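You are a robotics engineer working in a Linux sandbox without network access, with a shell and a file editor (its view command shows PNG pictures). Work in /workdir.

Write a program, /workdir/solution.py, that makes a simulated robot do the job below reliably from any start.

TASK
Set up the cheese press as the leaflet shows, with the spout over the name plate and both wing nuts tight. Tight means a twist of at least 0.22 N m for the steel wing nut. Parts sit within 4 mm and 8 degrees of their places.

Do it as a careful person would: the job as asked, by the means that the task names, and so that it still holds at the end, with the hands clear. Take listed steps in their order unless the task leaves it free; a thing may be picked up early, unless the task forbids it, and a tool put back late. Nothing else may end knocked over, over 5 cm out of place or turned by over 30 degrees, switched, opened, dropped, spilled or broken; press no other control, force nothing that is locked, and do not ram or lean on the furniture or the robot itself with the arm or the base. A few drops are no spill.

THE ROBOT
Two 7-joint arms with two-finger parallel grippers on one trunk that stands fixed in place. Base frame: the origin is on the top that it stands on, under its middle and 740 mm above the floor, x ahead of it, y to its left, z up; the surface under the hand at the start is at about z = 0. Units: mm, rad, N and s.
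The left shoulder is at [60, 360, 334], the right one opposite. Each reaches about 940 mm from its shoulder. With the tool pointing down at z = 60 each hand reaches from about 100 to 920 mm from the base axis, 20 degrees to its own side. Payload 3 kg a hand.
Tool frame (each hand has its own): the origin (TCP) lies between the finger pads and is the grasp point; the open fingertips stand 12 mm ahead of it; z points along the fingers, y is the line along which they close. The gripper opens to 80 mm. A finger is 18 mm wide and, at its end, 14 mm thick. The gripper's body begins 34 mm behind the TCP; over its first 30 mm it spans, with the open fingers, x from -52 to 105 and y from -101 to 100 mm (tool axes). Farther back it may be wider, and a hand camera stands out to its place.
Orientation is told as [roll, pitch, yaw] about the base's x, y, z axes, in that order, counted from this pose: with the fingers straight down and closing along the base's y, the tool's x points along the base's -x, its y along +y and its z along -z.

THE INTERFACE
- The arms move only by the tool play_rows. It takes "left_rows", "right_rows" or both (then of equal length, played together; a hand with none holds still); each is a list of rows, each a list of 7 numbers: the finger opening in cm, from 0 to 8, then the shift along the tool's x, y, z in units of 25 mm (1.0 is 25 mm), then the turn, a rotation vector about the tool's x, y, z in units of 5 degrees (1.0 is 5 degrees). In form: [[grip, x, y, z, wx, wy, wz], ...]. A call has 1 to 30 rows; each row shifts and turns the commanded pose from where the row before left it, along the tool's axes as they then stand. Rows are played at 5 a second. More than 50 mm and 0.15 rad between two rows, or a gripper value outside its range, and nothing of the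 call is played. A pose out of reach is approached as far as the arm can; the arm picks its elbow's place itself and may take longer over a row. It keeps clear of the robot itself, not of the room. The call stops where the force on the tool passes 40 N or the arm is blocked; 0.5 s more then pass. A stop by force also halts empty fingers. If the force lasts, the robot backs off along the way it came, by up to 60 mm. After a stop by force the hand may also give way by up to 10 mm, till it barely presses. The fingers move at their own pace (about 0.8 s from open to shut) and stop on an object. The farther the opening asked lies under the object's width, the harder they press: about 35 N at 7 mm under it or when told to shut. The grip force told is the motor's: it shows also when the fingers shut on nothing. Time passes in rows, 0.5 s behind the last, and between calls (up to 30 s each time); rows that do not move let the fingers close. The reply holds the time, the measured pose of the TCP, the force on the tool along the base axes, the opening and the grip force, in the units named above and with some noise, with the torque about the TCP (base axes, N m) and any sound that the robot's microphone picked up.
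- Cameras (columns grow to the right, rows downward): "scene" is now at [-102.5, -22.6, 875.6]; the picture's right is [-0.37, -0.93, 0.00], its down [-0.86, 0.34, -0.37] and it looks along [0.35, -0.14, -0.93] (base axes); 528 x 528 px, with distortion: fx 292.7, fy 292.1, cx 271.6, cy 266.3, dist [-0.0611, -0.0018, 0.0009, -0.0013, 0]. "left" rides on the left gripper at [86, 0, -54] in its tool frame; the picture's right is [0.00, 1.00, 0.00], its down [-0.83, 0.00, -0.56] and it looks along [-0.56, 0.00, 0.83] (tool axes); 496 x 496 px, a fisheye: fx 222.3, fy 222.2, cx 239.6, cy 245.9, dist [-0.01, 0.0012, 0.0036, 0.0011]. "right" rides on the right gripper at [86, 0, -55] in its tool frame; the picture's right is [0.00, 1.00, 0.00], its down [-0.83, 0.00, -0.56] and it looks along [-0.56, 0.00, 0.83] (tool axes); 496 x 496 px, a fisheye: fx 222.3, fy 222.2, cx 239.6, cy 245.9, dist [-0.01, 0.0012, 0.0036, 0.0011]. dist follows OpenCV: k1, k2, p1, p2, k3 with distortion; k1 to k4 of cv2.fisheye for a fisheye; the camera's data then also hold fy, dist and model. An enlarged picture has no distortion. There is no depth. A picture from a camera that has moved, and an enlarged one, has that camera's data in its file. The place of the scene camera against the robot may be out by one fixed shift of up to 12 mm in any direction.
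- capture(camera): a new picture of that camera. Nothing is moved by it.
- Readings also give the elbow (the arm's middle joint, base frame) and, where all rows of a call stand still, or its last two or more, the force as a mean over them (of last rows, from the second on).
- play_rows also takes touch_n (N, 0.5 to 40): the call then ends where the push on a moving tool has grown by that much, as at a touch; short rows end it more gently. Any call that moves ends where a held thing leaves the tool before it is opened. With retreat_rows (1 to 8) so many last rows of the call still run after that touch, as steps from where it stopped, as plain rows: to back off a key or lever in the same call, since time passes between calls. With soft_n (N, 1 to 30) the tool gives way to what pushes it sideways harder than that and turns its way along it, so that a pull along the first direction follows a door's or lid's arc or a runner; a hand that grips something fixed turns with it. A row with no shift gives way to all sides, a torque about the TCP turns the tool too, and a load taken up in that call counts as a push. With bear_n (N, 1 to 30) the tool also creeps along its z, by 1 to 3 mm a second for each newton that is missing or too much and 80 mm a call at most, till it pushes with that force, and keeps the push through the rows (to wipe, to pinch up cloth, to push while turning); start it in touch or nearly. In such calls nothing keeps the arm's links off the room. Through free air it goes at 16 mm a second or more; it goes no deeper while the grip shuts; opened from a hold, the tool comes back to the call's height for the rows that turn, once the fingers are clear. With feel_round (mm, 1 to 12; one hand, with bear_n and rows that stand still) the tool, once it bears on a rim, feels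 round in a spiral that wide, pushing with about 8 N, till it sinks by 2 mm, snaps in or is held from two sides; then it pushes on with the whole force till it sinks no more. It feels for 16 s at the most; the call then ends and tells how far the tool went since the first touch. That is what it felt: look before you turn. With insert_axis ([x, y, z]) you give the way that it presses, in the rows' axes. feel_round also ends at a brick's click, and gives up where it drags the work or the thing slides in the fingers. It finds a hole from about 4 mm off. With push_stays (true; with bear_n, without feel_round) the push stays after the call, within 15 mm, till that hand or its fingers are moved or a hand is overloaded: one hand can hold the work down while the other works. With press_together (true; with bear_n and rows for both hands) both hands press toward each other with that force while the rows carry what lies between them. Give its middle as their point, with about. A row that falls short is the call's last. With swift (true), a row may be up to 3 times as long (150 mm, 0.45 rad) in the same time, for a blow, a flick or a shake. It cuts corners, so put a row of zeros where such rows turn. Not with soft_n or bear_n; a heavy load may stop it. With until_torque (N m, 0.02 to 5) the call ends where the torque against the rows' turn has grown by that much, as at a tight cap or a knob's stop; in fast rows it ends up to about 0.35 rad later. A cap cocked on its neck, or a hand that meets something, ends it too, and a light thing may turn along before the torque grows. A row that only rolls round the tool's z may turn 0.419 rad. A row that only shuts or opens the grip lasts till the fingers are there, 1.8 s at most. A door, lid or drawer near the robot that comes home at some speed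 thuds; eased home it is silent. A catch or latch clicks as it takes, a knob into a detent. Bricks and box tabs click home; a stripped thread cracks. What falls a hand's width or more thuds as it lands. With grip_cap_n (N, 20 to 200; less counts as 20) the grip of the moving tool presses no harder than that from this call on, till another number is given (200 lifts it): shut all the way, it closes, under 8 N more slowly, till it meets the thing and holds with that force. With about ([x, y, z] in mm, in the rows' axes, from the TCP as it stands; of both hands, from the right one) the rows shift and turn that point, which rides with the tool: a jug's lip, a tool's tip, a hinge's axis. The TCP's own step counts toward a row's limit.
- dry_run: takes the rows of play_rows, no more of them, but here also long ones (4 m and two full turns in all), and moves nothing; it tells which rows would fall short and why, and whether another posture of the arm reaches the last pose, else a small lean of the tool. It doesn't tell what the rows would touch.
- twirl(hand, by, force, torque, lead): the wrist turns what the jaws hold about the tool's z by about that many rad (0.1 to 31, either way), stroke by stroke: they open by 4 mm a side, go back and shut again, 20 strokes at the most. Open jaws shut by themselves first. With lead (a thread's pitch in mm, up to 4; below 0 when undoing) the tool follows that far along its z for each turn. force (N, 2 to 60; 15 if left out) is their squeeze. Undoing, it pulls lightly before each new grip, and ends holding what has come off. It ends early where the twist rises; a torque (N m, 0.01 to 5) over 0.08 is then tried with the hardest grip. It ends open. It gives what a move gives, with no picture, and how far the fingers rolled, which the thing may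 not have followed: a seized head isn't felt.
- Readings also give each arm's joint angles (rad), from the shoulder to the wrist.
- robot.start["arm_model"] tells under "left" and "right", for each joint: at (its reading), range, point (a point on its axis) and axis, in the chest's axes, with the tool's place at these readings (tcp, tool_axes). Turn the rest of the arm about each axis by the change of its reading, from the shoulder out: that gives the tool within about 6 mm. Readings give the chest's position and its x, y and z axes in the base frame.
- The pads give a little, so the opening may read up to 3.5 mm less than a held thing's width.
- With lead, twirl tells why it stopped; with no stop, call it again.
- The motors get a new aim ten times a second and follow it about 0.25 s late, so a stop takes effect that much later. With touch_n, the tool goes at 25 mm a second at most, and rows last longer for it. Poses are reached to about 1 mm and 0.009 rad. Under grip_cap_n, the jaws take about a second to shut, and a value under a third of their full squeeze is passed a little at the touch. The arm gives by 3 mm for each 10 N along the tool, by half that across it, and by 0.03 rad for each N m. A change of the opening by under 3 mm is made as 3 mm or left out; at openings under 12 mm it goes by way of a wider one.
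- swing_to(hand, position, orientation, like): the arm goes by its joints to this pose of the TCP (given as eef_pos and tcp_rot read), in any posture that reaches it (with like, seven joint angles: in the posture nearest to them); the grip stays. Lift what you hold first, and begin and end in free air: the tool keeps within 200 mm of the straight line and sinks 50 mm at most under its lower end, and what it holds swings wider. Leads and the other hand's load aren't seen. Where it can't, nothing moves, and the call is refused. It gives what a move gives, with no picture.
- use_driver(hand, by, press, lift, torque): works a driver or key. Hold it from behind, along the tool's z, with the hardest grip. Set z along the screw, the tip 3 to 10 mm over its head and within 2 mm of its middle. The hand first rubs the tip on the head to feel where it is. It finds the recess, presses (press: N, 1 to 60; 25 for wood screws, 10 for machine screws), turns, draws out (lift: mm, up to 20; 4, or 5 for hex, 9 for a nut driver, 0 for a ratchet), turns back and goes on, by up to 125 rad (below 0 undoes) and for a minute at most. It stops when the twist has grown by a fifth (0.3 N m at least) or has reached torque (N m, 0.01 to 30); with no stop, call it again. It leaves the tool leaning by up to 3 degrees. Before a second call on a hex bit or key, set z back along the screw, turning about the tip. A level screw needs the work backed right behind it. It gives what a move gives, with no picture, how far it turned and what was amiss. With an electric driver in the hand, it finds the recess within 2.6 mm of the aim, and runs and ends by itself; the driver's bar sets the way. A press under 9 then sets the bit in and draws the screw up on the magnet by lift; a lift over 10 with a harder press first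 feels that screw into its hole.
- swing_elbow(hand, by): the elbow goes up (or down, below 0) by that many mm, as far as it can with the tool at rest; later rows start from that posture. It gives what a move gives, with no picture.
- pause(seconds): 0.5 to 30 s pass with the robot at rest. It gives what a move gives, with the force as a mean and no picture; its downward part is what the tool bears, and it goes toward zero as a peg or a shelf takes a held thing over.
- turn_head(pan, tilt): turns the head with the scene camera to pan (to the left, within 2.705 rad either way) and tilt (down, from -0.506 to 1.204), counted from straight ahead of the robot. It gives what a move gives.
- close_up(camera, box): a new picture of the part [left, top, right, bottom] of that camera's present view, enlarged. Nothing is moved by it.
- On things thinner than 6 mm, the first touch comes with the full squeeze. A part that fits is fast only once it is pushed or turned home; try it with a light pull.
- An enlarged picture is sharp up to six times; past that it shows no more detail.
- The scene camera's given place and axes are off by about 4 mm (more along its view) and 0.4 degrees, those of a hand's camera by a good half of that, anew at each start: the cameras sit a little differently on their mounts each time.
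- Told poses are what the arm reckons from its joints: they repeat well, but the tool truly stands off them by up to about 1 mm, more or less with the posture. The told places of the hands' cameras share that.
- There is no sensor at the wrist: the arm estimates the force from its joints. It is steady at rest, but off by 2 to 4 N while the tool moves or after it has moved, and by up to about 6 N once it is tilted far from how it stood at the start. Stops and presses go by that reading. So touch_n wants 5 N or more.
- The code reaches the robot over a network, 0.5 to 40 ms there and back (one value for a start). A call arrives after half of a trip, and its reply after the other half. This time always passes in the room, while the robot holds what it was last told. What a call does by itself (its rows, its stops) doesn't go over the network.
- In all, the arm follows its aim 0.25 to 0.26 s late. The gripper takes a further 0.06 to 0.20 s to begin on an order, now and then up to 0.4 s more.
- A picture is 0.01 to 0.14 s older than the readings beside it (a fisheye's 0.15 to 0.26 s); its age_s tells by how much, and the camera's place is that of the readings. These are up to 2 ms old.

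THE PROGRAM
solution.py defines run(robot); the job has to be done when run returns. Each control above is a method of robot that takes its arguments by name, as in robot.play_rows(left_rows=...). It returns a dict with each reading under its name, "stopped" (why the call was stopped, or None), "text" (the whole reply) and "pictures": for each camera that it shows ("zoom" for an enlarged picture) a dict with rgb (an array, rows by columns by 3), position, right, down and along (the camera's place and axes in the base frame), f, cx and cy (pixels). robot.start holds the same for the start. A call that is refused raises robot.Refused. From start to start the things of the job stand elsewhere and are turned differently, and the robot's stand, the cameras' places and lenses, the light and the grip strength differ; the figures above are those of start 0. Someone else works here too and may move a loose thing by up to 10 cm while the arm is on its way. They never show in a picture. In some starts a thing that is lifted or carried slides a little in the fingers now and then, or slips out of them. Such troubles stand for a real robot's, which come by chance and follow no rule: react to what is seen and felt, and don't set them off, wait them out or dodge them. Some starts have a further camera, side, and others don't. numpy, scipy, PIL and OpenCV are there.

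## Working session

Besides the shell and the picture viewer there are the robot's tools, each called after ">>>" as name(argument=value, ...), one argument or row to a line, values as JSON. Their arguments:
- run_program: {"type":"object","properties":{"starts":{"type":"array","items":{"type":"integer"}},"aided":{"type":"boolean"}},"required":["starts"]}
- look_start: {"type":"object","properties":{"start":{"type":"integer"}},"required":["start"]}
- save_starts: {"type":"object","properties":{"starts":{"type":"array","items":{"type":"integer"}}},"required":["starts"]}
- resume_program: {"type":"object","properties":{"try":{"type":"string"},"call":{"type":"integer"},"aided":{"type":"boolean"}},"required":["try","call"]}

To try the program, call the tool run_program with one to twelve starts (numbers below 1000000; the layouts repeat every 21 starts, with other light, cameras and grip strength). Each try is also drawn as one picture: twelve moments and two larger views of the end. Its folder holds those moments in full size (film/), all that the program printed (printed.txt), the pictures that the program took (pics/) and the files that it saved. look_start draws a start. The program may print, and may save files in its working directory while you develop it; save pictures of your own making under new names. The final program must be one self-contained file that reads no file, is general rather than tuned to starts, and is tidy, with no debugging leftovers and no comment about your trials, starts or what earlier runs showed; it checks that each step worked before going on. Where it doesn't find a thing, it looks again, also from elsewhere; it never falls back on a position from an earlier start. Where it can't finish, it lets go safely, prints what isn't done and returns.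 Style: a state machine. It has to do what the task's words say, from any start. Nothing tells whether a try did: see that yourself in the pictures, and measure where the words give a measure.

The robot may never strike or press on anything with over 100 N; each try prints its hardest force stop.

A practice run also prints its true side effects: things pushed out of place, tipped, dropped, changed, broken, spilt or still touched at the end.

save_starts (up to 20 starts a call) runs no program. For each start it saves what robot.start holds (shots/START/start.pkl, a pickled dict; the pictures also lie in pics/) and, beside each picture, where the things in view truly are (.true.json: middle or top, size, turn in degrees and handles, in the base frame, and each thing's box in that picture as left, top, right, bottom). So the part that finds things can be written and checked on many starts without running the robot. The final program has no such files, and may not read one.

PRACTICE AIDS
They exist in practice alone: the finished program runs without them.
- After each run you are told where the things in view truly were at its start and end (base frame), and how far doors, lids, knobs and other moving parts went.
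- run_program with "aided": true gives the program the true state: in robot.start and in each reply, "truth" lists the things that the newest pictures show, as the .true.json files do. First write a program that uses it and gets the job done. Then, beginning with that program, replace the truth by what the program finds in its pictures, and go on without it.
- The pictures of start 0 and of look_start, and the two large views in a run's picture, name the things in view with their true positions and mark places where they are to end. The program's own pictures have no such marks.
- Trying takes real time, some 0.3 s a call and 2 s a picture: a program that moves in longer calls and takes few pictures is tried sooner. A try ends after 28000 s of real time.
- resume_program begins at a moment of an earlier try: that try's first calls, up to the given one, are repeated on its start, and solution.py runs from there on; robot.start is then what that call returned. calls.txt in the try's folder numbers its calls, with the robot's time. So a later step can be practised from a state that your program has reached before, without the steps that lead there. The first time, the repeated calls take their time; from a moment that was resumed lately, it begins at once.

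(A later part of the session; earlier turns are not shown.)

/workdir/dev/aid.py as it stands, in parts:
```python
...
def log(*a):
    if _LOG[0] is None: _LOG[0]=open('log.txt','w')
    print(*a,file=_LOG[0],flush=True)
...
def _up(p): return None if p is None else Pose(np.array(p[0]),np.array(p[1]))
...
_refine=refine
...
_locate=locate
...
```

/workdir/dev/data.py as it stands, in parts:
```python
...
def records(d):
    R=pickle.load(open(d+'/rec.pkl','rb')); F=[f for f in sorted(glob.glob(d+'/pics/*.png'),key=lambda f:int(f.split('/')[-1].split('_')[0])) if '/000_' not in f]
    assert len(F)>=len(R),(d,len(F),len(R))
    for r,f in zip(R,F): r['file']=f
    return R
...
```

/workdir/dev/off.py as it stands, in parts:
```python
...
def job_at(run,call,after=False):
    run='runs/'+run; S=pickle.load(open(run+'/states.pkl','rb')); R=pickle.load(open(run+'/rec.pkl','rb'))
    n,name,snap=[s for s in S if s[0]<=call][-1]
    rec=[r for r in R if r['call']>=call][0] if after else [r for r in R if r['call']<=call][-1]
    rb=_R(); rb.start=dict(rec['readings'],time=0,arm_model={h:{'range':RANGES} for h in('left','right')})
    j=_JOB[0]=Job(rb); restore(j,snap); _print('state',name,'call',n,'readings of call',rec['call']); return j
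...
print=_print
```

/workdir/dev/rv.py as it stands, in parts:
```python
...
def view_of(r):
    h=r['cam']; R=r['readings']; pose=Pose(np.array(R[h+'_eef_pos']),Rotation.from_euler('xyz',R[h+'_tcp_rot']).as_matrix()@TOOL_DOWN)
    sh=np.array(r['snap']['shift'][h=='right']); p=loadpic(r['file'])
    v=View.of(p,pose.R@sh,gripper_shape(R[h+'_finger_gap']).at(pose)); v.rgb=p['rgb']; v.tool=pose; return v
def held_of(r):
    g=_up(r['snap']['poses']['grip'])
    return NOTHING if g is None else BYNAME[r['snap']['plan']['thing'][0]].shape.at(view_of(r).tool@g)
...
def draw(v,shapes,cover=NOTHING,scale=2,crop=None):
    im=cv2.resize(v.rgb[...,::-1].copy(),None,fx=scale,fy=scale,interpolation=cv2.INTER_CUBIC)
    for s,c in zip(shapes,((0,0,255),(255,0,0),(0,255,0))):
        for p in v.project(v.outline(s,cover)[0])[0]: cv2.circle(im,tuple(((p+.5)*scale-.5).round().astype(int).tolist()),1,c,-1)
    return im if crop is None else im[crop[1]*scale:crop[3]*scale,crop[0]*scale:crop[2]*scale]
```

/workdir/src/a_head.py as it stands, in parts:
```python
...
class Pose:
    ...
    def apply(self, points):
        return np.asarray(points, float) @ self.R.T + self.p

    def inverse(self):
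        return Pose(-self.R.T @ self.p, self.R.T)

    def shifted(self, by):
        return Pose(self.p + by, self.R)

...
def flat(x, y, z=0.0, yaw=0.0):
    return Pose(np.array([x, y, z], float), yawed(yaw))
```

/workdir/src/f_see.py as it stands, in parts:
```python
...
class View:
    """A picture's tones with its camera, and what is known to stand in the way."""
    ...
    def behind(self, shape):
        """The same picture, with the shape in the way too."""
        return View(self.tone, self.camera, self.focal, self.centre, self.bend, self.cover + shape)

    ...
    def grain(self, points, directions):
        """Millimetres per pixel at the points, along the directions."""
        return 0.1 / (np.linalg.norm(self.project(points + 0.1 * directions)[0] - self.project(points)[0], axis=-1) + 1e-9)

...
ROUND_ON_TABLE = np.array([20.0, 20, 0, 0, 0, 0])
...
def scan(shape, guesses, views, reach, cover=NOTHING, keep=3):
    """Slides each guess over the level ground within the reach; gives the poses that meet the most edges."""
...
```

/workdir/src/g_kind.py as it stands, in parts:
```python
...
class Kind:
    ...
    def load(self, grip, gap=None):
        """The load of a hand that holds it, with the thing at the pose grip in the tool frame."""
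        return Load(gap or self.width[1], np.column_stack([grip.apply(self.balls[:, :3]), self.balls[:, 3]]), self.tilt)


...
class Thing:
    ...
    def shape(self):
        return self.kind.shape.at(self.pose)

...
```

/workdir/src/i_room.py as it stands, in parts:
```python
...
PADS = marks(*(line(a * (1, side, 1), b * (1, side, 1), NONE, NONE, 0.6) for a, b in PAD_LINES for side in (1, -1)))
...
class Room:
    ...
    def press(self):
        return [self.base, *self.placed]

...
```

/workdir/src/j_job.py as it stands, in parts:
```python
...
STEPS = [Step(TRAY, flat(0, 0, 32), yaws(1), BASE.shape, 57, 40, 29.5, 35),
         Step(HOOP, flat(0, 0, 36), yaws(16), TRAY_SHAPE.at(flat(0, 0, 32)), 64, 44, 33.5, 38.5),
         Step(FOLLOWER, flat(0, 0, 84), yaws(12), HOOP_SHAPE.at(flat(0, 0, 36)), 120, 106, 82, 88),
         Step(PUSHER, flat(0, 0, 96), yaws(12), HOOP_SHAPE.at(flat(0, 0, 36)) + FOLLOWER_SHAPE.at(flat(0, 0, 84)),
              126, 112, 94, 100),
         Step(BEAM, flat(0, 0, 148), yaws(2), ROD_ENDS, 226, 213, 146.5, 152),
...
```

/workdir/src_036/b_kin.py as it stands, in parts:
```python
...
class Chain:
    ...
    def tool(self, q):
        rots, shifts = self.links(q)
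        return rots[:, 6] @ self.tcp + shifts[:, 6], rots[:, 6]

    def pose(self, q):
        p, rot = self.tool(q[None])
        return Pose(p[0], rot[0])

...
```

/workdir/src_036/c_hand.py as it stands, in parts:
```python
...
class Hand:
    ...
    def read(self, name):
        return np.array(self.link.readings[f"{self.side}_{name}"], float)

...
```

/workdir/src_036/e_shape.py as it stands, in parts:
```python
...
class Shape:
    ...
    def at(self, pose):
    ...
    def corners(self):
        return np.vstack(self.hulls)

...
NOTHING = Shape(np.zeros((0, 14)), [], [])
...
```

```bash
cd /workdir && awk '/#497 /,/#512 /' runs/036_start82/log.txt | cut -c1-170 | head -50; cat dev/data.py | head -40
```

```text
  #497 play_ l t509.3 p[136.4, -12.2, 271.7] r[0.024, -1.002, 1.852] F[0.3, -1.3, -1.2] T[0.01, 0.08, 0.45] g41.0/34    
  #498 play_ l t510.4 p[165.0, -2.7, 250.4] r[0.024, -1.002, 1.852] F[-0.5, 0.8, -0.5] T[-0.36, -0.04, 0.43] g41.0/34    
  #500 pic 160 {'camera': 'left'}
  #501 pic 161 {'camera': 'left', 'box': [184, 255, 299, 370]}
=grip wing nut [0.79, 0.78, 0.79, 0.78, 0.17, 0.78, 0.81, 0.76] [10.5  0.5 14.9] at [162.1   3.6 245.1] err [-0.9 -0.4 -0.9] yaw 17/-163.0 tilt 0/1
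  #502 pic 162 {'camera': 'left', 'box': [278, 219, 328, 269]}
  #503 play_ l t513.0 p[118.9, -17.5, 250.6] r[0.023, -1.002, 1.852] F[0.3, 0.0, 0.6] T[-0.18, 0.05, 0.34] g41.0/34    
  #505 pic 163 {'camera': 'left'}
  #506 pic 164 {'camera': 'left', 'box': [184, 257, 299, 371]}
=grip wing nut [0.83, 0.82, 0.32, 0.81, 0.23, 0.8, 0.83, 0.78] [10.5  0.5 14.9] at [116.6 -11.1 245.3] err [-0.4 -0.1 -0.7] yaw 17/-163.0 tilt 0/1
  #507 pic 165 {'camera': 'left', 'box': [178, 221, 228, 271]}
   locate m0.58 n70 moved [-4.1  7.   0. ] 0.0deg
  #508 play_ l t515.2 p[132.3, -5.1, 250.9] r[0.025, -1.0, 1.852] F[-1.2, 0.8, 1.5] T[-0.39, -0.08, 0.31] g41.0/34    
  #509 play_ l t515.9 p[132.9, -5.3, 243.2] r[0.022, -1.002, 1.852] F[1.3, -0.3, 0.2] T[-0.25, 0.07, 0.55] g41.0/34    
  #510 play_ l t516.6 p[132.8, -5.3, 243.2] r[0.022, -1.002, 1.852] F[1.1, -0.1, 0.2] T[-0.29, 0.06, 0.53] g41.0/34    
  #511 play_ l t517.4 p[132.0, -5.2, 242.4] r[0.009, -0.998, 1.857] F[0.9, -0.4, 0.1] T[-0.15, 0.01, 0.51] g41.0/34    
  #512 play_ l t519.1 p[132.0, -5.2, 236.0] r[0.012, -1.0, 1.855] F[1.1, -1.0, 0.5] T[-0.07, -0.01, 0.53] g41.0/34 {'touch_n': 6.0} ["stopped in row 6 (left hand): the fo
import glob,pickle,json,cv2,numpy as np
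def loadpic(f):
    p=json.load(open(f.replace('.png','.json'))); p['rgb']=cv2.imread(f)[...,::-1].copy(); p['file']=f
    for k in('position','right','down','along'): p[k]=np.array(p[k])
    return p
def records(d):
    R=pickle.load(open(d+'/rec.pkl','rb')); F=[f for f in sorted(glob.glob(d+'/pics/*.png'),key=lambda f:int(f.split('/')[-1].split('_')[0])) if '/000_' not in f]
    assert len(F)>=len(R),(d,len(F),len(R))
    for r,f in zip(R,F): r['file']=f
    return R
def all_truth(R):
    S={}
    for r in R:
        for t in r['truth'] or []:
            if not any(u['name']==t['name'] and np.linalg.norm(np.subtract(u['centre'],t['centre']))<4 for u in S.values()): S[len(S)]=t
    return list(S.values())
SURVEYS=[d[:-8] for d in sorted(glob.glob('/workdir/runs/0[23][890]_start*/rec.pkl'))]
```

```bash
cd /workdir && grep -n "^STATE\|^!!\|^=found wing\|^=refit" runs/036_start71/log.txt | tail -62 | head -48 | cut -c1-150; tail -1 runs/036_start71/log.txt | cut -c1-900
cat > /tmp/t2.py <<'EOF'
exec(open('/workdir/dev/off.py').read())
R=[r for r in records('runs/036_start82') if 500<=r['call']<=507]
j=job_at('036_start82',502)
step=j.step; press=j.room.base.pose
V=[view_of(r).behind(held_of(r)) for r in R if r['call'] in(502,507)]
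print(step.guide.at(press).corners.mean(0))
f=_locate(step.guide,[press],V,5,ROUND_ON_TABLE); print(f.match,f.count,step.guide.at(f.pose).corners.mean(0))
EOF
python3 /tmp/t2.py
```

```text
1133:STATE grasp call 736 t737 placed 7 setbacks 5
1143:STATE carry call 745 t747 placed 7 setbacks 5
1152:STATE seat call 752 t754 placed 7 setbacks 5
1178:STATE check call 772 t767 placed 7 setbacks 5
1183:=refit wing nut True m0.67 n90 at [ 195.3 -107.9  220.4] err [-0.7  1.1 -0.6] yaw -24/159.0 tilt 0/0
1185:STATE choose call 776 t769 placed 8 setbacks 0
1187:!! choose: no arm can move the wing nut
1188:STATE recover call 776 t769 placed 8 setbacks 1
1191:STATE survey call 778 t774 placed 8 setbacks 1
1218:=found wing nut 0.76 at [ 194.7 -109.1  220.4] err [-1.3 -0.1 -0.6] yaw -24/159.0 tilt 0/0
1219:=found wing nut 0.74 at [ 154.6 -245.3    8.4] err [-0.4 -0.3 -0.6] yaw 98/98.0 tilt 90/90
1222:STATE choose call 796 t782 placed 8 setbacks 1
1225:STATE approach call 796 t782 placed 8 setbacks 1
1237:=refit wing nut True m0.35 n86 at [ 150.3 -246.6    8.4] err [-4.7 -1.6 -0.6] yaw 97/98.0 tilt 90/90
1243:=refit wing nut True m0.69 n92 at [ 151.2 -245.8    8.4] err [-3.8 -0.8 -0.6] yaw 102/98.0 tilt 90/90
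1245:STATE grasp call 808 t806 placed 8 setbacks 1
1254:STATE carry call 816 t814 placed 8 setbacks 1
1267:!! carry: the right arm was hindered: stopped (right hand): the held thing left the tool; the commanded pose is now the measured one
1268:STATE recover call 827 t826 placed 8 setbacks 2
1272:STATE survey call 830 t832 placed 8 setbacks 2
1301:=found wing nut 0.76 at [ 194.3 -109.4  220.4] err [-1.7 -0.4 -0.6] yaw -24/159.0 tilt 0/0
1302:=found wing nut 0.70 at [563.5  71.5   8.4] err [-1.5  2.5  1.4] yaw -102/-102.0 tilt 90/118
1305:STATE choose call 850 t844 placed 8 setbacks 2
1308:STATE approach call 850 t844 placed 8 setbacks 2
1319:=refit wing nut True m0.33 n95 at [564.3  70.    8.4] err [-0.7  1.   1.4] yaw -101/-102.0 tilt 90/118
1329:=refit wing nut False m0.34 n88 at [564.3  70.    8.4] err [-0.7  1.   1.4] yaw -101/-102.0 tilt 90/118
1331:!! approach: the wing nut is not where it was seen
1332:STATE recover call 861 t863 placed 8 setbacks 3
1335:STATE survey call 863 t868 placed 8 setbacks 3
1363:=found wing nut 0.76 at [ 194.3 -109.3  220.4] err [-1.7 -0.3 -0.6] yaw -24/159.0 tilt 0/0
1364:=found wing nut 0.71 at [563.4  71.6   8.4] err [-1.6  2.6  1.4] yaw -101/-102.0 tilt 90/118
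1367:STATE choose call 882 t877 placed 8 setbacks 3
1370:STATE approach call 882 t877 placed 8 setbacks 3
1381:=refit wing nut True m0.35 n96 at [562.8  69.2   8.4] err [-2.2  0.2  1.4] yaw -102/-102.0 tilt 90/118
1391:=refit wing nut False m0.39 n86 at [562.8  69.2   8.4] err [-2.2  0.2  1.4] yaw -102/-102.0 tilt 90/118
1393:!! approach: the wing nut is not where it was seen
1394:STATE recover call 893 t894 placed 8 setbacks 4
1397:STATE survey call 895 t899 placed 8 setbacks 4
1424:=found wing nut 0.76 at [ 194.4 -109.3  220.4] err [-1.6 -0.3 -0.6] yaw -24/159.0 tilt 0/0
1428:!! survey: the left arm was hindered: stopped (left hand): the force on the tool passed its limit at 132 N (the readings are from after the stop)
1429:STATE recover call 914 t913 placed 8 setbacks 5
1431:STATE survey call 915 t916 placed 8 setbacks 5
1457:=found wing nut 0.76 at [ 194.6 -109.4  220.4] err [-1.4 -0.4 -0.6] yaw -24/159.0 tilt 0/0
1461:!! survey: the left arm was hindered: stopped (left hand): the force on the tool passed its limit at 79 N (the readings are from after the stop);
1462:STATE recover call 933 t929 placed 8 setbacks 6
1464:STATE survey call 934 t932 placed 8 setbacks 6
1490:=found wing nut 0.76 at [ 194.5 -109.3  220.4] err [-1.5 -0.3 -0.6] yaw -24/159.0 tilt 0/0
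1494:!! survey: the left arm was hindered: stopped (left hand): the force on the tool passed its limit at 183 N (the readings are from after the stop)
END [('press base', [284.0, -100.0, 110.0], 6.0, 0), ('drip tray', [285.0, -113.0, 42.0], 6.0, 0), ('curd hoop', [284.0, -100.0, 74.0], -79.0, 0), ('follower disc', [283.0, -100.0, 101.0], 80.0, 0), ('pusher block', [283.0, -101.0, 122.0], 66.0, 0), ('press beam', [283.0, -100.0, 159.0], 6.0, 0), ('press spring', [371.0, -91.0, 186.0], -38.0, 0), ('press spring', [196.0, -109.0, 186.0], -126.0, 0), ('steel wing nut', [565.0, 69.0, 7.0], -102.0, 118), ('steel wing nut', [196.0, -109.0, 221.0], 159.0, 0)]
state seat call 493 readings of call 502
[134.27  -2.56 211.5 ]
0.5774183591915883 70.0 [129.91   1.32 211.5 ]
```

```bash
cd /workdir && cat >> /tmp/t2.py <<'EOF'
true=press.shifted(np.array([134.6,-3.6,211.5])-step.guide.at(press).corners.mean(0))
g=_refine(step.guide,true,V,ROUND_ON_TABLE,1.0); print('true start',g.match,g.count,step.guide.at(g.pose).corners.mean(0))
ims=[draw(v,[step.guide.at(f.pose),step.guide.at(true)],scale=1) for v in V]
ims+=[v.rgb[...,::-1] for v in V]
cv2.imwrite('/tmp/o.png',np.vstack([np.hstack(ims[:2]),np.hstack(ims[2:])])); print(ims[0].shape)
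EOF
python3 /tmp/t2.py; awk '/#509 /,/STATE check/' runs/036_start82/log.txt | grep -v "^  #" | cut -c1-150 | head -40
```

```text
state seat call 493 readings of call 502
[134.27  -2.56 211.5 ]
0.5774183591915883 70.0 [129.91   1.32 211.5 ]
true start 0.5150363039722686 70.0 [133.84  -3.95 211.5 ]
=let_in wing nut False foot 219.3
=grip wing nut [0.82, 0.79, 0.8, 0.78, 0.2, 0.78, 0.82, 0.77] [10.5  0.5 14.9] at [158.3  10.7 245.3] err [-0.7 -0.3 -0.7] yaw 17/-162.0 tilt 0/1
=grip wing nut [0.82, 0.3, 0.8, 0.8, 0.23, 0.79, 0.83, 0.77] [10.5  0.5 14.9] at [112.8  -3.3 244.7] err [-1.2 -0.3 -0.3] yaw 17/-162.0 tilt 0/1
   locate m0.56 n70 moved [ 0.4 -1.2  0. ] 0.0deg
=let_in wing nut False foot 219.3
=grip wing nut [0.81, 0.82, 0.81, 0.8, 0.19, 0.8, 0.84, 0.77] [10.5  0.5 14.9] at [130.6   0.4 245.4] err [-0.4 -0.6 -0.6] yaw 17/-162.0 tilt 0/2
   locate m0.84 n35 moved [1.5 2.1 0. ] 0.0deg
=let_in wing nut False foot 219.1
=grip wing nut [0.8, 0.28, 0.8, 0.79, 0.29, 0.78, 0.84, 0.76] [10.5  0.5 14.9] at [131.7   1.7 245.2] err [-1.3 -0.3 -0.8] yaw 17/-163.0 tilt 0/2
   locate m0.77 n35 moved [ 0.9 -2.3  0. ] 0.0deg
=let_in wing nut False foot 218.9
=grip wing nut [0.8, 0.82, 0.8, 0.79, 0.19, 0.79, 0.84, 0.75] [10.5  0.5 14.9] at [131.9  -0.  245.9] err [-1.1 -0.  -0.1] yaw 18/-162.0 tilt 0/2
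   locate m0.83 n35 moved [-1.   2.4  0. ] 0.0deg
=let_in wing nut False foot 219.1
=grip wing nut [0.78, 0.26, 0.78, 0.77, 0.22, 0.77, 0.81, 0.74] [10.5  0.5 14.9] at [160.7  11.4 245.3] err [-0.3 -0.6 -0.7] yaw 17/-163.0 tilt 0/3
=grip wing nut [0.82, 0.32, 0.81, 0.72, 0.24, 0.8, 0.83, 0.74] [10.5  0.5 14.9] at [115.4  -2.6 244.9] err [-0.6 -0.6 -1.1] yaw 17/-163.0 tilt 0/3
   locate m0.56 n70 moved [-1.6 -1.5  0. ] 0.0deg
=let_in wing nut False foot 218.9
=grip wing nut [0.77, 0.62, 0.79, 0.76, 0.17, 0.78, 0.8, 0.71] [10.5  0.5 14.9] at [158.8  10.1 245. ] err [-1.2  0.1 -1. ] yaw 17/-163.0 tilt 0/3
=grip wing nut [0.81, 0.28, 0.8, 0.61, 0.28, 0.8, 0.84, 0.67] [10.4  0.6 14.1] at [113.1  -4.6 245.8] err [-0.9 -0.6 -0.2] yaw 17/-163.0 tilt 2/3
   locate m0.59 n70 moved [ 3.1 -3.4  0. ] 0.0deg
=let_in wing nut False foot 219.6
   cpu seat 4.2
!! seat: the wing nut does not go in
STATE recover call 614 t593 placed 7 setbacks 1
   cpu recover 0.0
STATE carry call 616 t598 placed 7 setbacks 1
=grip wing nut [0.85, 0.85, 0.3, 0.84, 0.19, 0.81, 0.86, 0.79] [10.4  0.6 14.1] at [132.5  -0.3 317.5] err [-0.5 -0.3 -0.5] yaw 17/-163.0 tilt 0/0
   cpu carry 0.2
STATE seat call 620 t601 placed 7 setbacks 1
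=grip wing nut [0.87, 0.87, 0.83, 0.87, 0.19, 0.85, 0.86, 0.81] [11.2  0.9 13.6] at [134.1  -6.2 265.5] err [ 0.1 -1.2 -0.5] yaw 47/-133.0 tilt 1/1
   locate m0.71 n220 moved [ 1.4 -0.   0. ] -0.2deg
=press True at [219.5  20.1 111.1] err [ 0.5 -1.9  1.1] yaw 17/17.0 tilt 0/0
=grip wing nut [0.87, 0.86, 0.87, 0.87, 0.19, 0.86, 0.86, 0.81] [11.2  0.9 13.6] at [155.5  16.5 245.7] err [-0.5 -1.5 -0.3] yaw 47/-133.0 tilt 0/1
=grip wing nut [0.86, 0.28, 0.87, 0.87, 0.19, 0.86, 0.86, 0.82] [11.2  0.9 13.6] at [135.6 -23.2 245.5] err [-0.4 -1.2 -0.5] yaw 47/-133.0 tilt 0/1
   locate m0.60 n70 moved [-2.4  1.6  0. ] 0.0deg
=let_in wing nut True foot 210.7
   cpu seat 0.9
STATE check call 642 t616 placed 7 setbacks 1Traceback (most recent call last):
  File "/tmp/t2.py", line 10, in <module>
    ims=[draw(v,[step.guide.at(f.pose),step.guide.at(true)],scale=1) for v in V]
         ~~~~^^^^^^^^^^^^^^^^^^^^^^^^^^^^^^^^^^^^^^^^^^^^^^^^^^^^^^^
  File "<string>", line 16, in draw
AttributeError: 'View' object has no attribute 'rgb'
```

View /tmp/o.png

```text
The path /tmp/o.png does not exist. Please provide a valid path.
```

```bash
cd /workdir && sed -i 's/^ims=\[draw/for v,r in zip(V,[r for r in R if r["call"] in(502,507)]): v.rgb=view_of(r).rgb\nims=[draw/' /tmp/t2.py && python3 /tmp/t2.py
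```

```text
state seat call 493 readings of call 502
[134.27  -2.56 211.5 ]
0.5774183591915883 70.0 [129.91   1.32 211.5 ]
true start 0.5150363039722686 70.0 [133.84  -3.95 211.5 ]
(496, 496, 3)
```

View /tmp/o.png

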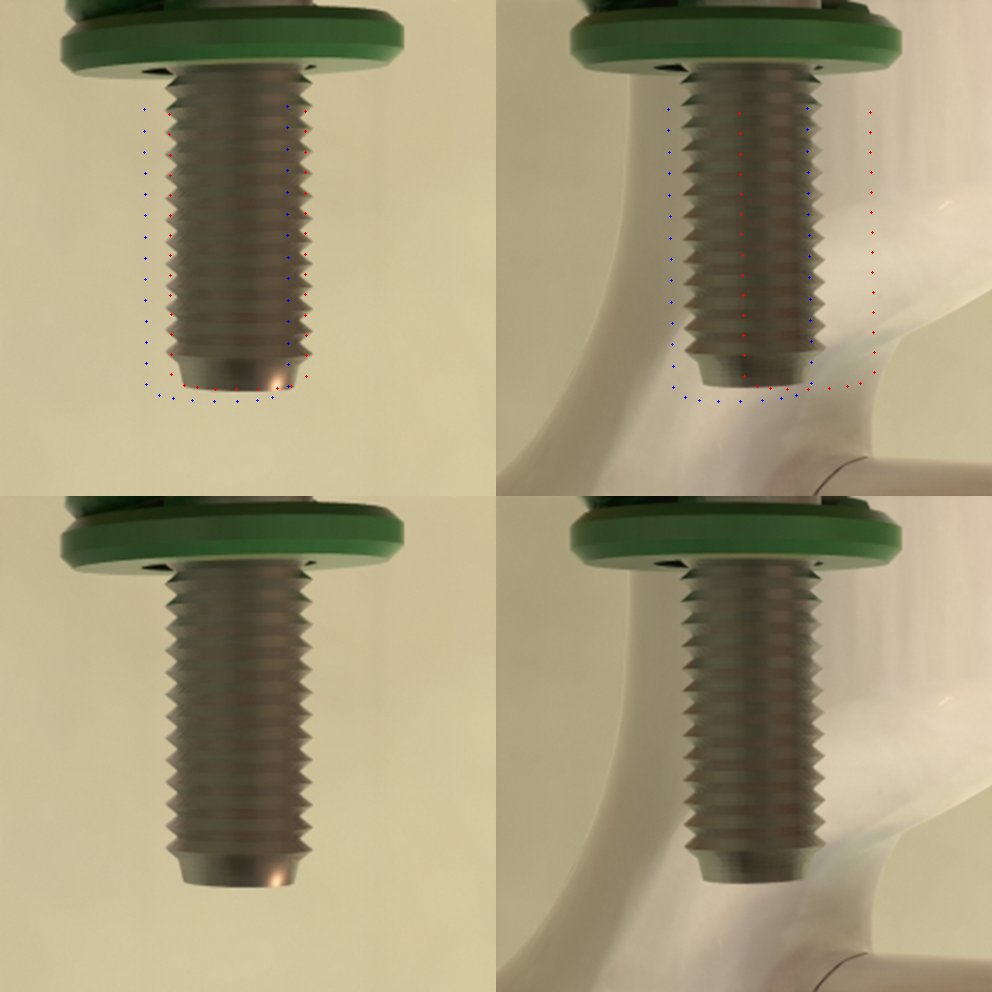

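```bash
cd /workdir && cat > dev/rodt.py <<'EOF'
exec(open('/workdir/dev/off.py').read())
import re
out=[]
for d in sorted(glob.glob('runs/03[56]_start*'))[int(sys.argv[1])::2]:
    if not os.path.exists(d+'/rec.pkl'): continue
    R={r['call']:r for r in records(d)}
    L=open(d+'/log.txt').read().split('\n'); pend=[]; grip=False
    for l in L:
        if l.startswith(('STATE','=press')): pend=[]; grip=False
        m=re.match(r'  #(\d+) pic',l)
        if l.startswith('=grip'): grip=True
        elif m and grip: pend.append(int(m[1]))
        elif re.match(r'  #\d+ play',l): grip=False
        elif l.startswith('   locate') and pend:
            rs=[R[c] for c in pend if c in R and R[c]['zoom']]; pend=[]
            if not rs or rs[0]['tag']!='seat': continue
            n=len(rs[0]['snap']['placed'])
            if n<5: continue
            step=STEPS[n]; press=_up(rs[0]['snap']['base'][1]); V=[view_of(r).behind(held_of(r)) for r in rs]
            T=[t for r in R.values() if r['call']<=rs[-1]['call'] for t in r['truth'] or [] if t['name']=='press base'][-1]
            c=step.guide.at(press).corners.mean(0); tb=flat(*T['centre'][:2],0,np.radians(T['yaw']))
            tr=min((tb.apply([x,0,c[2]]) for x in(-88,88)),key=lambda p:np.linalg.norm(p-c))
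            res=[]
            for mm in (0,0.3,0.45,0.6):
                W=[View(cv2.GaussianBlur(v.tone,(0,0),mm/float(v.grain(c,v.camera.R[:,0]))) if mm else v.tone,v.camera,v.focal,v.centre,v.bend,v.cover) for v in V]
                f=_locate(step.guide,[press],W,5,ROUND_ON_TABLE); res.append((f.match,*(step.guide.at(f.pose).corners.mean(0)-tr)[:2]))
            out.append((d,rs[0]['call'],len(V),res))
pickle.dump(out,open('/tmp/rod%s.pkl'%sys.argv[1],'wb'))
EOF
(OMP_NUM_THREADS=1 python3 dev/rodt.py 0 & OMP_NUM_THREADS=1 python3 dev/rodt.py 1; wait) 2>&1 | tail -5
cat > /tmp/t3.py <<'EOF'
import pickle,numpy as np
np.set_printoptions(precision=2,suppress=True,linewidth=200)
O=sum((pickle.load(open('/tmp/rod%d.pkl'%k,'rb')) for k in(0,1)),[])
A=np.array([o[3] for o in O]); n=np.array([o[2] for o in O]); print(len(O),(n==2).sum())
for k in range(A.shape[1]):
    e=np.linalg.norm(A[n==2,k,1:],axis=1); print(k,'match pct',np.percentile(A[n==2,k,0],[0,5,25,50]),'err',np.percentile(e,[50,90,100]))
for o,a in zip(O,A):
    if np.linalg.norm(a[:,1:]-a[2,1:],axis=1).max()>0.9: print(o[0][5:],o[1],o[2],a.ravel())
EOF
python3 /tmp/t3.py
```

```text
131 52
0 match pct [0.52 0.59 0.77 0.88] err [1.08 2.72 7.06]
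1 match pct [0.49 0.51 0.64 0.8 ] err [1.09 4.32 6.6 ]
2 match pct [0.42 0.43 0.56 0.74] err [1.1  2.73 6.5 ]
3 match pct [0.34 0.38 0.49 0.68] err [1.17 3.35 6.39]
035_start11 441 1 [ 0.79 -2.55  5.67  0.68 -2.45  5.53  0.6  -2.59  5.76  0.49 -0.71  1.94]
035_start11 455 1 [ 0.81 -1.99  4.57  0.75 -1.94  4.37  0.65 -1.89  4.23  0.57 -0.79  1.84]
035_start11 469 1 [ 0.81 -1.63  4.46  0.76 -1.52  4.2   0.66 -1.39  3.93  0.58 -0.44  2.  ]
035_start11 506 1 [ 0.83 -0.75  5.21  0.81 -0.74  5.15  0.64  0.08  2.04  0.63  0.01  2.14]
035_start11 520 1 [ 0.8  -0.84  4.9   0.8  -0.84  4.73  0.7  -0.16  2.24  0.68 -0.18  2.34]
035_start11 534 1 [ 0.8  -0.8   4.05  0.78 -0.77  3.97  0.65  0.    1.28  0.64 -0.08  1.43]
035_start11 562 1 [ 0.81 -0.99  5.15  0.79 -0.99  5.    0.72 -0.97  4.97  0.64 -0.34  2.41]
035_start11 576 1 [ 0.79 -1.63  4.23  0.73 -1.59  4.13  0.68 -1.62  4.17  0.58 -0.67  2.25]
035_start11 590 1 [ 0.8   0.23  1.18  0.77 -0.36  3.75  0.7  -0.25  3.39  0.65  0.2   1.5 ]
035_start3 457 1 [0.91 0.52 0.25 0.85 0.52 0.27 0.8  0.56 0.31 0.72 1.4  1.41]
035_start8 450 1 [ 0.85 -4.22 -5.84  0.74 -2.93 -3.35  0.69 -2.9  -3.27  0.63 -2.76 -2.97]
035_start8 478 1 [ 0.86 -4.41 -6.12  0.75 -3.17 -3.66  0.7  -3.16 -3.63  0.62 -2.93 -3.15]
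036_start79 457 1 [ 0.75  1.31 -1.    0.59  0.17  0.22  0.57 -2.6  -3.84  0.56 -2.6  -3.75]
035_start10 384 1 [ 0.85  1.39 -2.39  0.89  0.45  0.56  0.82  0.48  0.47  0.73  0.5   0.34]
035_start10 398 1 [0.92 0.34 1.12 0.82 0.22 1.58 0.59 0.45 0.6  0.5  0.4  0.86]
035_start4 598 1 [ 0.91  0.33 -0.21  0.93  0.63  0.57  0.89  0.67  0.65  0.86  0.72  0.77]
036_start75 339 2 [ 0.83 -0.26 -0.38  0.64 -0.37 -0.32  0.51 -0.47 -0.27  0.41 -2.9   1.8 ]
036_start75 429 2 [ 0.75 -0.37  0.79  0.61  1.21  0.62  0.53  1.27  0.64  0.46  1.28  0.62]
036_start80 834 2 [ 0.81  0.14 -0.76  0.66 -0.8  -0.67  0.59 -0.91 -0.67  0.52 -1.11 -0.64]
036_start82 568 1 [ 0.83 -3.13  5.82  0.79 -3.35  6.33  0.74 -3.56  6.86  0.68 -3.66  7.14]
036_start82 582 2 [ 0.52 -1.14  0.24  0.49 -4.57  4.24  0.43 -1.39  0.34  0.39 -1.42  0.37]
```

```bash
cd /workdir && cat >> /tmp/t3.py <<'EOF'
print()
for o,a in zip(O,A):
    if o[2]==2 and (np.linalg.norm(a[0,1:])>2 or a[0,0]<0.68): print(o[0][5:],o[1],o[2],a.ravel())
EOF
python3 /tmp/t3.py | sed -n '/^$/,$p'
cat > /tmp/t2.py <<'EOF'
exec(open('/workdir/dev/off.py').read())
R=[r for r in records('runs/036_start82') if 500<=r['call']<=507]
j=job_at('036_start82',502)
step=j.step; press=j.room.base.pose
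V=[view_of(r).behind(held_of(r)) for r in R if r['call'] in(502,507)]
mid=lambda p:step.guide.at(p).corners.mean(0)[:2]
print([v.camera.p for v in V])
for G in ([V[0]],[V[1]],V):
    S,pitch=scan(step.guide,[press],G,5)
    for s in S:
        f=_refine(step.guide,s,G,ROUND_ON_TABLE,1.5*pitch); g=_refine(step.guide,s,V,ROUND_ON_TABLE,1.5*pitch); print(len(G),mid(s),'own',mid(f.pose),round(f.match,2),'both',mid(g.pose),round(g.match,2))
EOF
python3 /tmp/t2.py
```

```text
036_start79 336 2 [ 0.88 -1.6   1.48  0.85 -1.6   1.47  0.81 -1.6   1.47  0.77 -1.6   1.47]
036_start80 695 2 [ 0.59  5.25 -0.17  0.54  5.27 -0.16  0.52  5.24 -0.17  0.5   5.24 -0.17]
036_start80 714 2 [ 0.61  5.   -0.42  0.55  5.   -0.42  0.53  4.99 -0.43  0.51  4.98 -0.43]
036_start80 733 2 [ 0.66  4.38 -0.87  0.6   4.41 -0.86  0.57  4.41 -0.85  0.55  4.4  -0.87]
036_start80 783 2 [ 0.73 -1.   -2.59  0.68 -1.03 -2.59  0.62 -1.01 -2.6   0.56 -1.01 -2.6 ]
036_start82 502 2 [ 0.58 -4.93  5.05  0.49 -4.71  4.63  0.43 -4.65  4.54  0.39 -4.59  4.45]
036_start82 521 2 [ 0.56 -4.55  3.81  0.49 -4.46  3.68  0.42 -4.4   3.58  0.38 -4.34  3.48]
036_start82 582 2 [ 0.52 -1.14  0.24  0.49 -4.57  4.24  0.43 -1.39  0.34  0.39 -1.42  0.37]
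036_start82 601 2 [ 0.59 -1.61  1.09  0.52 -1.55  1.    0.47 -1.47  0.89  0.44 -1.4   0.88]
036_start82 629 2 [ 0.6  -1.97 -0.07  0.56 -1.8  -0.27  0.51 -1.76 -0.35  0.46 -1.81 -0.34]
state seat call 493 readings of call 502
[array([194.27, -95.31, 209.16]), array([ 148.77, -109.92,  208.77])]
1 [130.38   0.78] own [130.34   0.7 ] 0.83 both [129.91   1.33] 0.58
1 [131.49  -0.89] own [130.39   0.63] 0.83 both [129.91   1.32] 0.58
1 [133.16   2.44] own [132.93   3.92] 0.78 both [133.13   1.56] 0.48
1 [133.16   0.22] own [132.91   3.81] 0.79 both [133.13   1.57] 0.48
2 [133.72  -4.22] own [133.89  -4.29] 0.54 both [133.89  -4.29] 0.54
2 [134.27  -5.89] own [134.12  -5.94] 0.48 both [134.12  -5.94] 0.48
```

```bash
cd /workdir && python3 - <<'EOF'
s=open('dev/rodt.py').read()
a=s.index("            for mm in"); b=s.index("            out.append")
s=s[:a]+'''            for dz,mm in ((0,0),(0.5,0),(1.5,0),(1.5,0.3)):
                W=[View(cv2.GaussianBlur(v.tone,(0,0),mm/float(v.grain(c,v.camera.R[:,0]))) if mm else v.tone,v.camera,v.focal,v.centre,v.bend,v.cover) for v in V]
                f=_locate(step.guide,[press],W,5,np.array([20,20,dz,0,0,0.])); res.append((f.match,*(step.guide.at(f.pose).corners.mean(0)-tr)[:2],f.pose.p[2]))
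'''+s[b:]
open('dev/rodt.py','w').write(s)
EOF
(OMP_NUM_THREADS=1 python3 dev/rodt.py 0 & OMP_NUM_THREADS=1 python3 dev/rodt.py 1; wait) 2>&1 | tail -5
cat > /tmp/t3.py <<'EOF'
import pickle,numpy as np
np.set_printoptions(precision=2,suppress=True,linewidth=200)
O=sum((pickle.load(open('/tmp/rod%d.pkl'%k,'rb')) for k in(0,1)),[])
A=np.array([o[3] for o in O]); n=np.array([o[2] for o in O]); print(len(O),(n==2).sum())
for k in range(A.shape[1]):
  for c in (1,2):
    e=np.linalg.norm(A[n==c,k,1:3],axis=1); print(k,c,'match pct',np.percentile(A[n==c,k,0],[0,5,25,50]),'err',np.percentile(e,[50,90,100]),'z',np.percentile(A[n==c,k,3],[5,50,95]))
for o,a in zip(O,A):
    if o[2]==2 and (np.linalg.norm(a[:,1:3],axis=1).max()>2 or a[0,0]<0.68): print(o[0][5:],o[1],o[2],a.ravel())
EOF
python3 /tmp/t3.py
```

```text
131 52
0 1 match pct [0.75 0.79 0.83 0.86] err [2.74 6.16 7.54] z [0. 0. 0.]
0 2 match pct [0.52 0.59 0.77 0.88] err [1.08 2.72 7.06] z [0. 0. 0.]
1 1 match pct [0.75 0.79 0.83 0.86] err [2.77 6.14 7.53] z [-0.01 -0.    0.  ]
1 2 match pct [0.54 0.59 0.78 0.88] err [1.07 2.15 6.06] z [-0.26 -0.06  0.09]
2 1 match pct [0.72 0.79 0.83 0.86] err [2.77 5.82 7.41] z [-0.07 -0.    0.05]
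2 2 match pct [0.61 0.64 0.8  0.88] err [1.08 2.15 5.23] z [-0.97 -0.37  0.3 ]
3 1 match pct [0.53 0.67 0.77 0.83] err [3.05 5.52 6.44] z [-0.07 -0.    0.04]
3 2 match pct [0.53 0.55 0.65 0.84] err [1.08 1.89 4.49] z [-1.03 -0.4   0.32]
036_start79 336 2 [ 0.88 -1.6   1.48  0.    0.88 -1.6   1.48  0.02  0.88 -1.6   1.48  0.12  0.85 -1.6   1.47  0.02]
036_start80 695 2 [ 0.59  5.25 -0.17  0.    0.59  1.95 -4.43  0.1   0.61  5.23 -0.19 -0.17  0.56  2.65 -0.94 -1.19]
036_start80 714 2 [ 0.61  5.   -0.42  0.    0.62  4.98 -0.45 -0.03  0.65  2.44 -1.21 -1.07  0.57  2.4  -1.23 -1.07]
036_start80 733 2 [ 0.66  4.38 -0.87  0.    0.67  4.38 -0.87 -0.06  0.68  4.38 -0.87 -0.47  0.61  4.41 -0.85 -0.18]
036_start80 783 2 [ 0.73 -1.   -2.59  0.    0.74 -1.   -2.59 -0.    0.74 -1.   -2.59 -0.    0.67 -1.02 -2.59 -0.01]
036_start82 502 2 [ 0.58 -4.93  5.05  0.    0.54 -1.53  0.67 -0.36  0.63 -1.47 -0.06 -0.61  0.53 -1.45  0.17 -0.62]
036_start82 521 2 [ 0.56 -4.55  3.81  0.    0.57 -4.59  3.96  0.08  0.68  0.16 -2.94 -0.78  0.56 -1.33 -0.5  -0.57]
036_start82 582 2 [ 0.52 -1.14  0.24  0.    0.59 -1.41  0.23 -0.27  0.63 -1.42 -0.05 -0.45  0.58 -1.35 -0.14 -0.51]
036_start82 601 2 [ 0.59 -1.61  1.09  0.    0.62 -1.59  0.75 -0.17  0.65 -0.3  -1.11 -0.46  0.58 -1.46  0.28 -0.31]
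036_start82 629 2 [ 0.6  -1.97 -0.07  0.    0.63 -1.74 -0.31 -0.22  0.69 -1.1  -0.68 -0.41  0.65 -1.03 -0.82 -0.44]
```

```bash
cd /workdir && cat > /tmp/t2.py <<'EOF'
exec(open('/workdir/dev/off.py').read())
R=[r for r in records('runs/036_start80') if 690<=r['call']<=705]
print([(r['call'],r['zoom']) for r in R])
j=job_at('036_start80',695)
step=j.step; press=j.room.base.pose
RR=[r for r in R if r['call'] in(695,700)]
V=[view_of(r).behind(held_of(r)) for r in RR]
mid=lambda p:step.guide.at(p).corners.mean(0)
print([v.camera.p for v in V],mid(press)); F=np.array([20,20,1.5,0,0,0.])
for G in ([V[0]],[V[1]],V):
    S,pitch=scan(step.guide,[press],G,5)
    for s in S:
        f=_refine(step.guide,s,G,F,1.5*pitch); g=_refine(step.guide,s,V,F,1.5*pitch); print(len(G),mid(s),'own',mid(f.pose),round(f.match,2),'both',mid(g.pose),round(g.match,2))
f=_locate(step.guide,[press],V,5,F)
for v,r in zip(V,RR): v.rgb=view_of(r).rgb
cv2.imwrite('/tmp/o.png',np.hstack([draw(v,[step.guide.at(f.pose),step.guide.at(press)],scale=1) for v in V]))
EOF
python3 /tmp/t2.py; awk '/#700 /,/STATE check/' runs/036_start80/log.txt | grep -v "^  #\|=grip" | cut -c1-150 | head -24
```

```text
[(693, False), (694, True), (695, True), (698, False), (699, True), (700, True)]
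state seat call 686 readings of call 695
[array([334.87,   1.85, 317.99]), array([308.07,  58.35, 318.19])] [393.81  74.96 211.5 ]
1 [396.03  79.96 211.5 ] own [396.13  80.2  211.5 ] 0.93 both [395.73  79.69 211.85] 0.6
1 [393.81  77.18 211.5 ] own [393.71  77.1  211.5 ] 0.75 both [393.81  77.23 211.48] 0.56
1 [393.26  74.41 211.5 ] own [394.42  74.65 211.52] 0.53 both [393.05  74.36 212.1 ] 0.44
1 [391.03  73.85 211.5 ] own [391.21  73.87 211.52] 0.53 both [391.31  73.91 211.87] 0.59
2 [396.03  79.96 211.5 ] own [395.73  79.69 211.85] 0.6 both [395.73  79.69 211.85] 0.6
2 [393.81  77.18 211.5 ] own [393.81  77.23 211.48] 0.56 both [393.81  77.23 211.48] 0.56
   locate m0.59 n78 moved [-0.8 -0.1  0. ] 0.0deg
=let_in spring False foot 218.7
   locate m0.58 n78 moved [-0.2 -0.3  0. ] 0.0deg
=let_in spring False foot 218.9
   locate m0.63 n78 moved [-0.2  3.   0. ] 0.0deg
=let_in spring True foot 172.7
   cpu seat 1.8
STATE check call 746 t775 placed 6 setbacks 1
```

View /tmp/o.png

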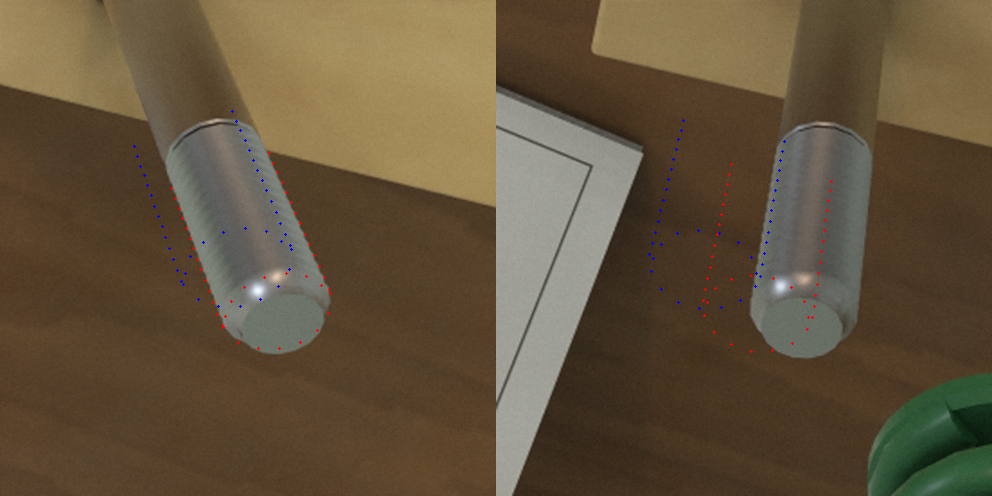

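```bash
cd /workdir && cat > /tmp/t2.py <<'EOF'
exec(open('/workdir/dev/off.py').read())
for d in sorted(glob.glob('runs/036_start*')):
    R=records(d); s=R[-1]['snap']['shift']; out=[]
    for cam in('left','right'):
        r=[r for r in R if r['tag']=='start' and r['zoom'] and r['cam']==cam][-1]; r['snap']['shift']=[[0,0,0]]*2
        v=view_of(r); v.cover=NOTHING; tool=v.tool
        guesses = [tool @ flat(0.83 * up - 0.56 * far, y, 0.56 * up + 0.83 * far) for far in (-10, -5, 0, 5, 10) for y in (-6, -3, 0, 3, 6) for up in (-6, -3, 0, 3, 6)]
        fit = max((_refine(PADS, guess, [v], np.array([4, 4, 4, 0, 0, 0.0]), 2.0, tool.R) for guess in guesses), key=lambda fit: fit.match)
        out+=[-tool.inverse().apply(fit.pose.p).round(1),round(fit.match,2)]
    print(d[5:],np.array(s).round(1).tolist(),*out)
EOF
python3 /tmp/t2.py
```

```text
036_start65 [[-3.0, 0.8, 0.3], [-0.9, 2.2, 3.6]] [-3.   0.8  0.3] 0.97 [-0.9  2.2  3.6] 0.99
036_start69 [[-0.3, 0.9, -1.1], [-1.2, 1.5, 5.3]] [-0.3  0.9 -1.1] 0.98 [-1.2  1.5  5.3] 0.99
036_start70 [[-2.9, -1.4, 3.1], [-0.1, -1.3, -1.3]] [-3.  -1.4  3. ] 0.97 [-0.1 -1.3 -1.3] 0.98
036_start71 [[2.3, -0.1, -6.5], [1.6, 1.1, 1.1]] [ 2.3 -0.2 -6.5] 0.98 [1.6 1.1 1.1] 0.97
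036_start74 [[2.1, -1.0, -0.6], [3.9, -0.3, -5.2]] [ 2.1 -1.  -0.6] 0.98 [ 3.9 -0.3 -5.2] 0.97
036_start75 [[-2.6, -1.1, 4.0], [2.1, 0.6, -5.2]] [-2.7 -1.1  4. ] 0.98 [ 2.1  0.6 -5.3] 0.93
036_start77 [[-3.3, 1.2, -2.3], [-1.6, 0.4, -1.0]] [-3.3  1.2 -2.3] 0.98 [-1.6  0.4 -1.1] 0.98
036_start78 [[-2.3, 1.7, -0.7], [-0.7, -1.8, 0.9]] [-2.3  1.7 -0.7] 0.99 [-0.7 -1.8  0.9] 0.97
036_start79 [[1.7, 0.2, -2.2], [-1.4, 2.4, -0.2]] [ 1.7  0.2 -2.2] 0.95 [-1.4  2.4 -0.2] 0.98
036_start80 [[1.0, -1.2, -2.2], [1.4, 0.9, -1.2]] [ 5.2  1.2 -4.6] 0.98 [ 1.4  0.9 -1.2] 0.98
036_start81 [[1.1, -0.9, 1.6], [-0.7, -0.3, 4.7]] [ 1.1 -0.9  1.6] 0.98 [-2.4 -1.4  5.9] 0.98
036_start82 [[1.1, -1.3, -4.6], [-2.7, -2.7, -0.8]] [ 1.1 -1.3 -4.7] 0.97 [-2.7 -2.7 -0.7] 0.97
```

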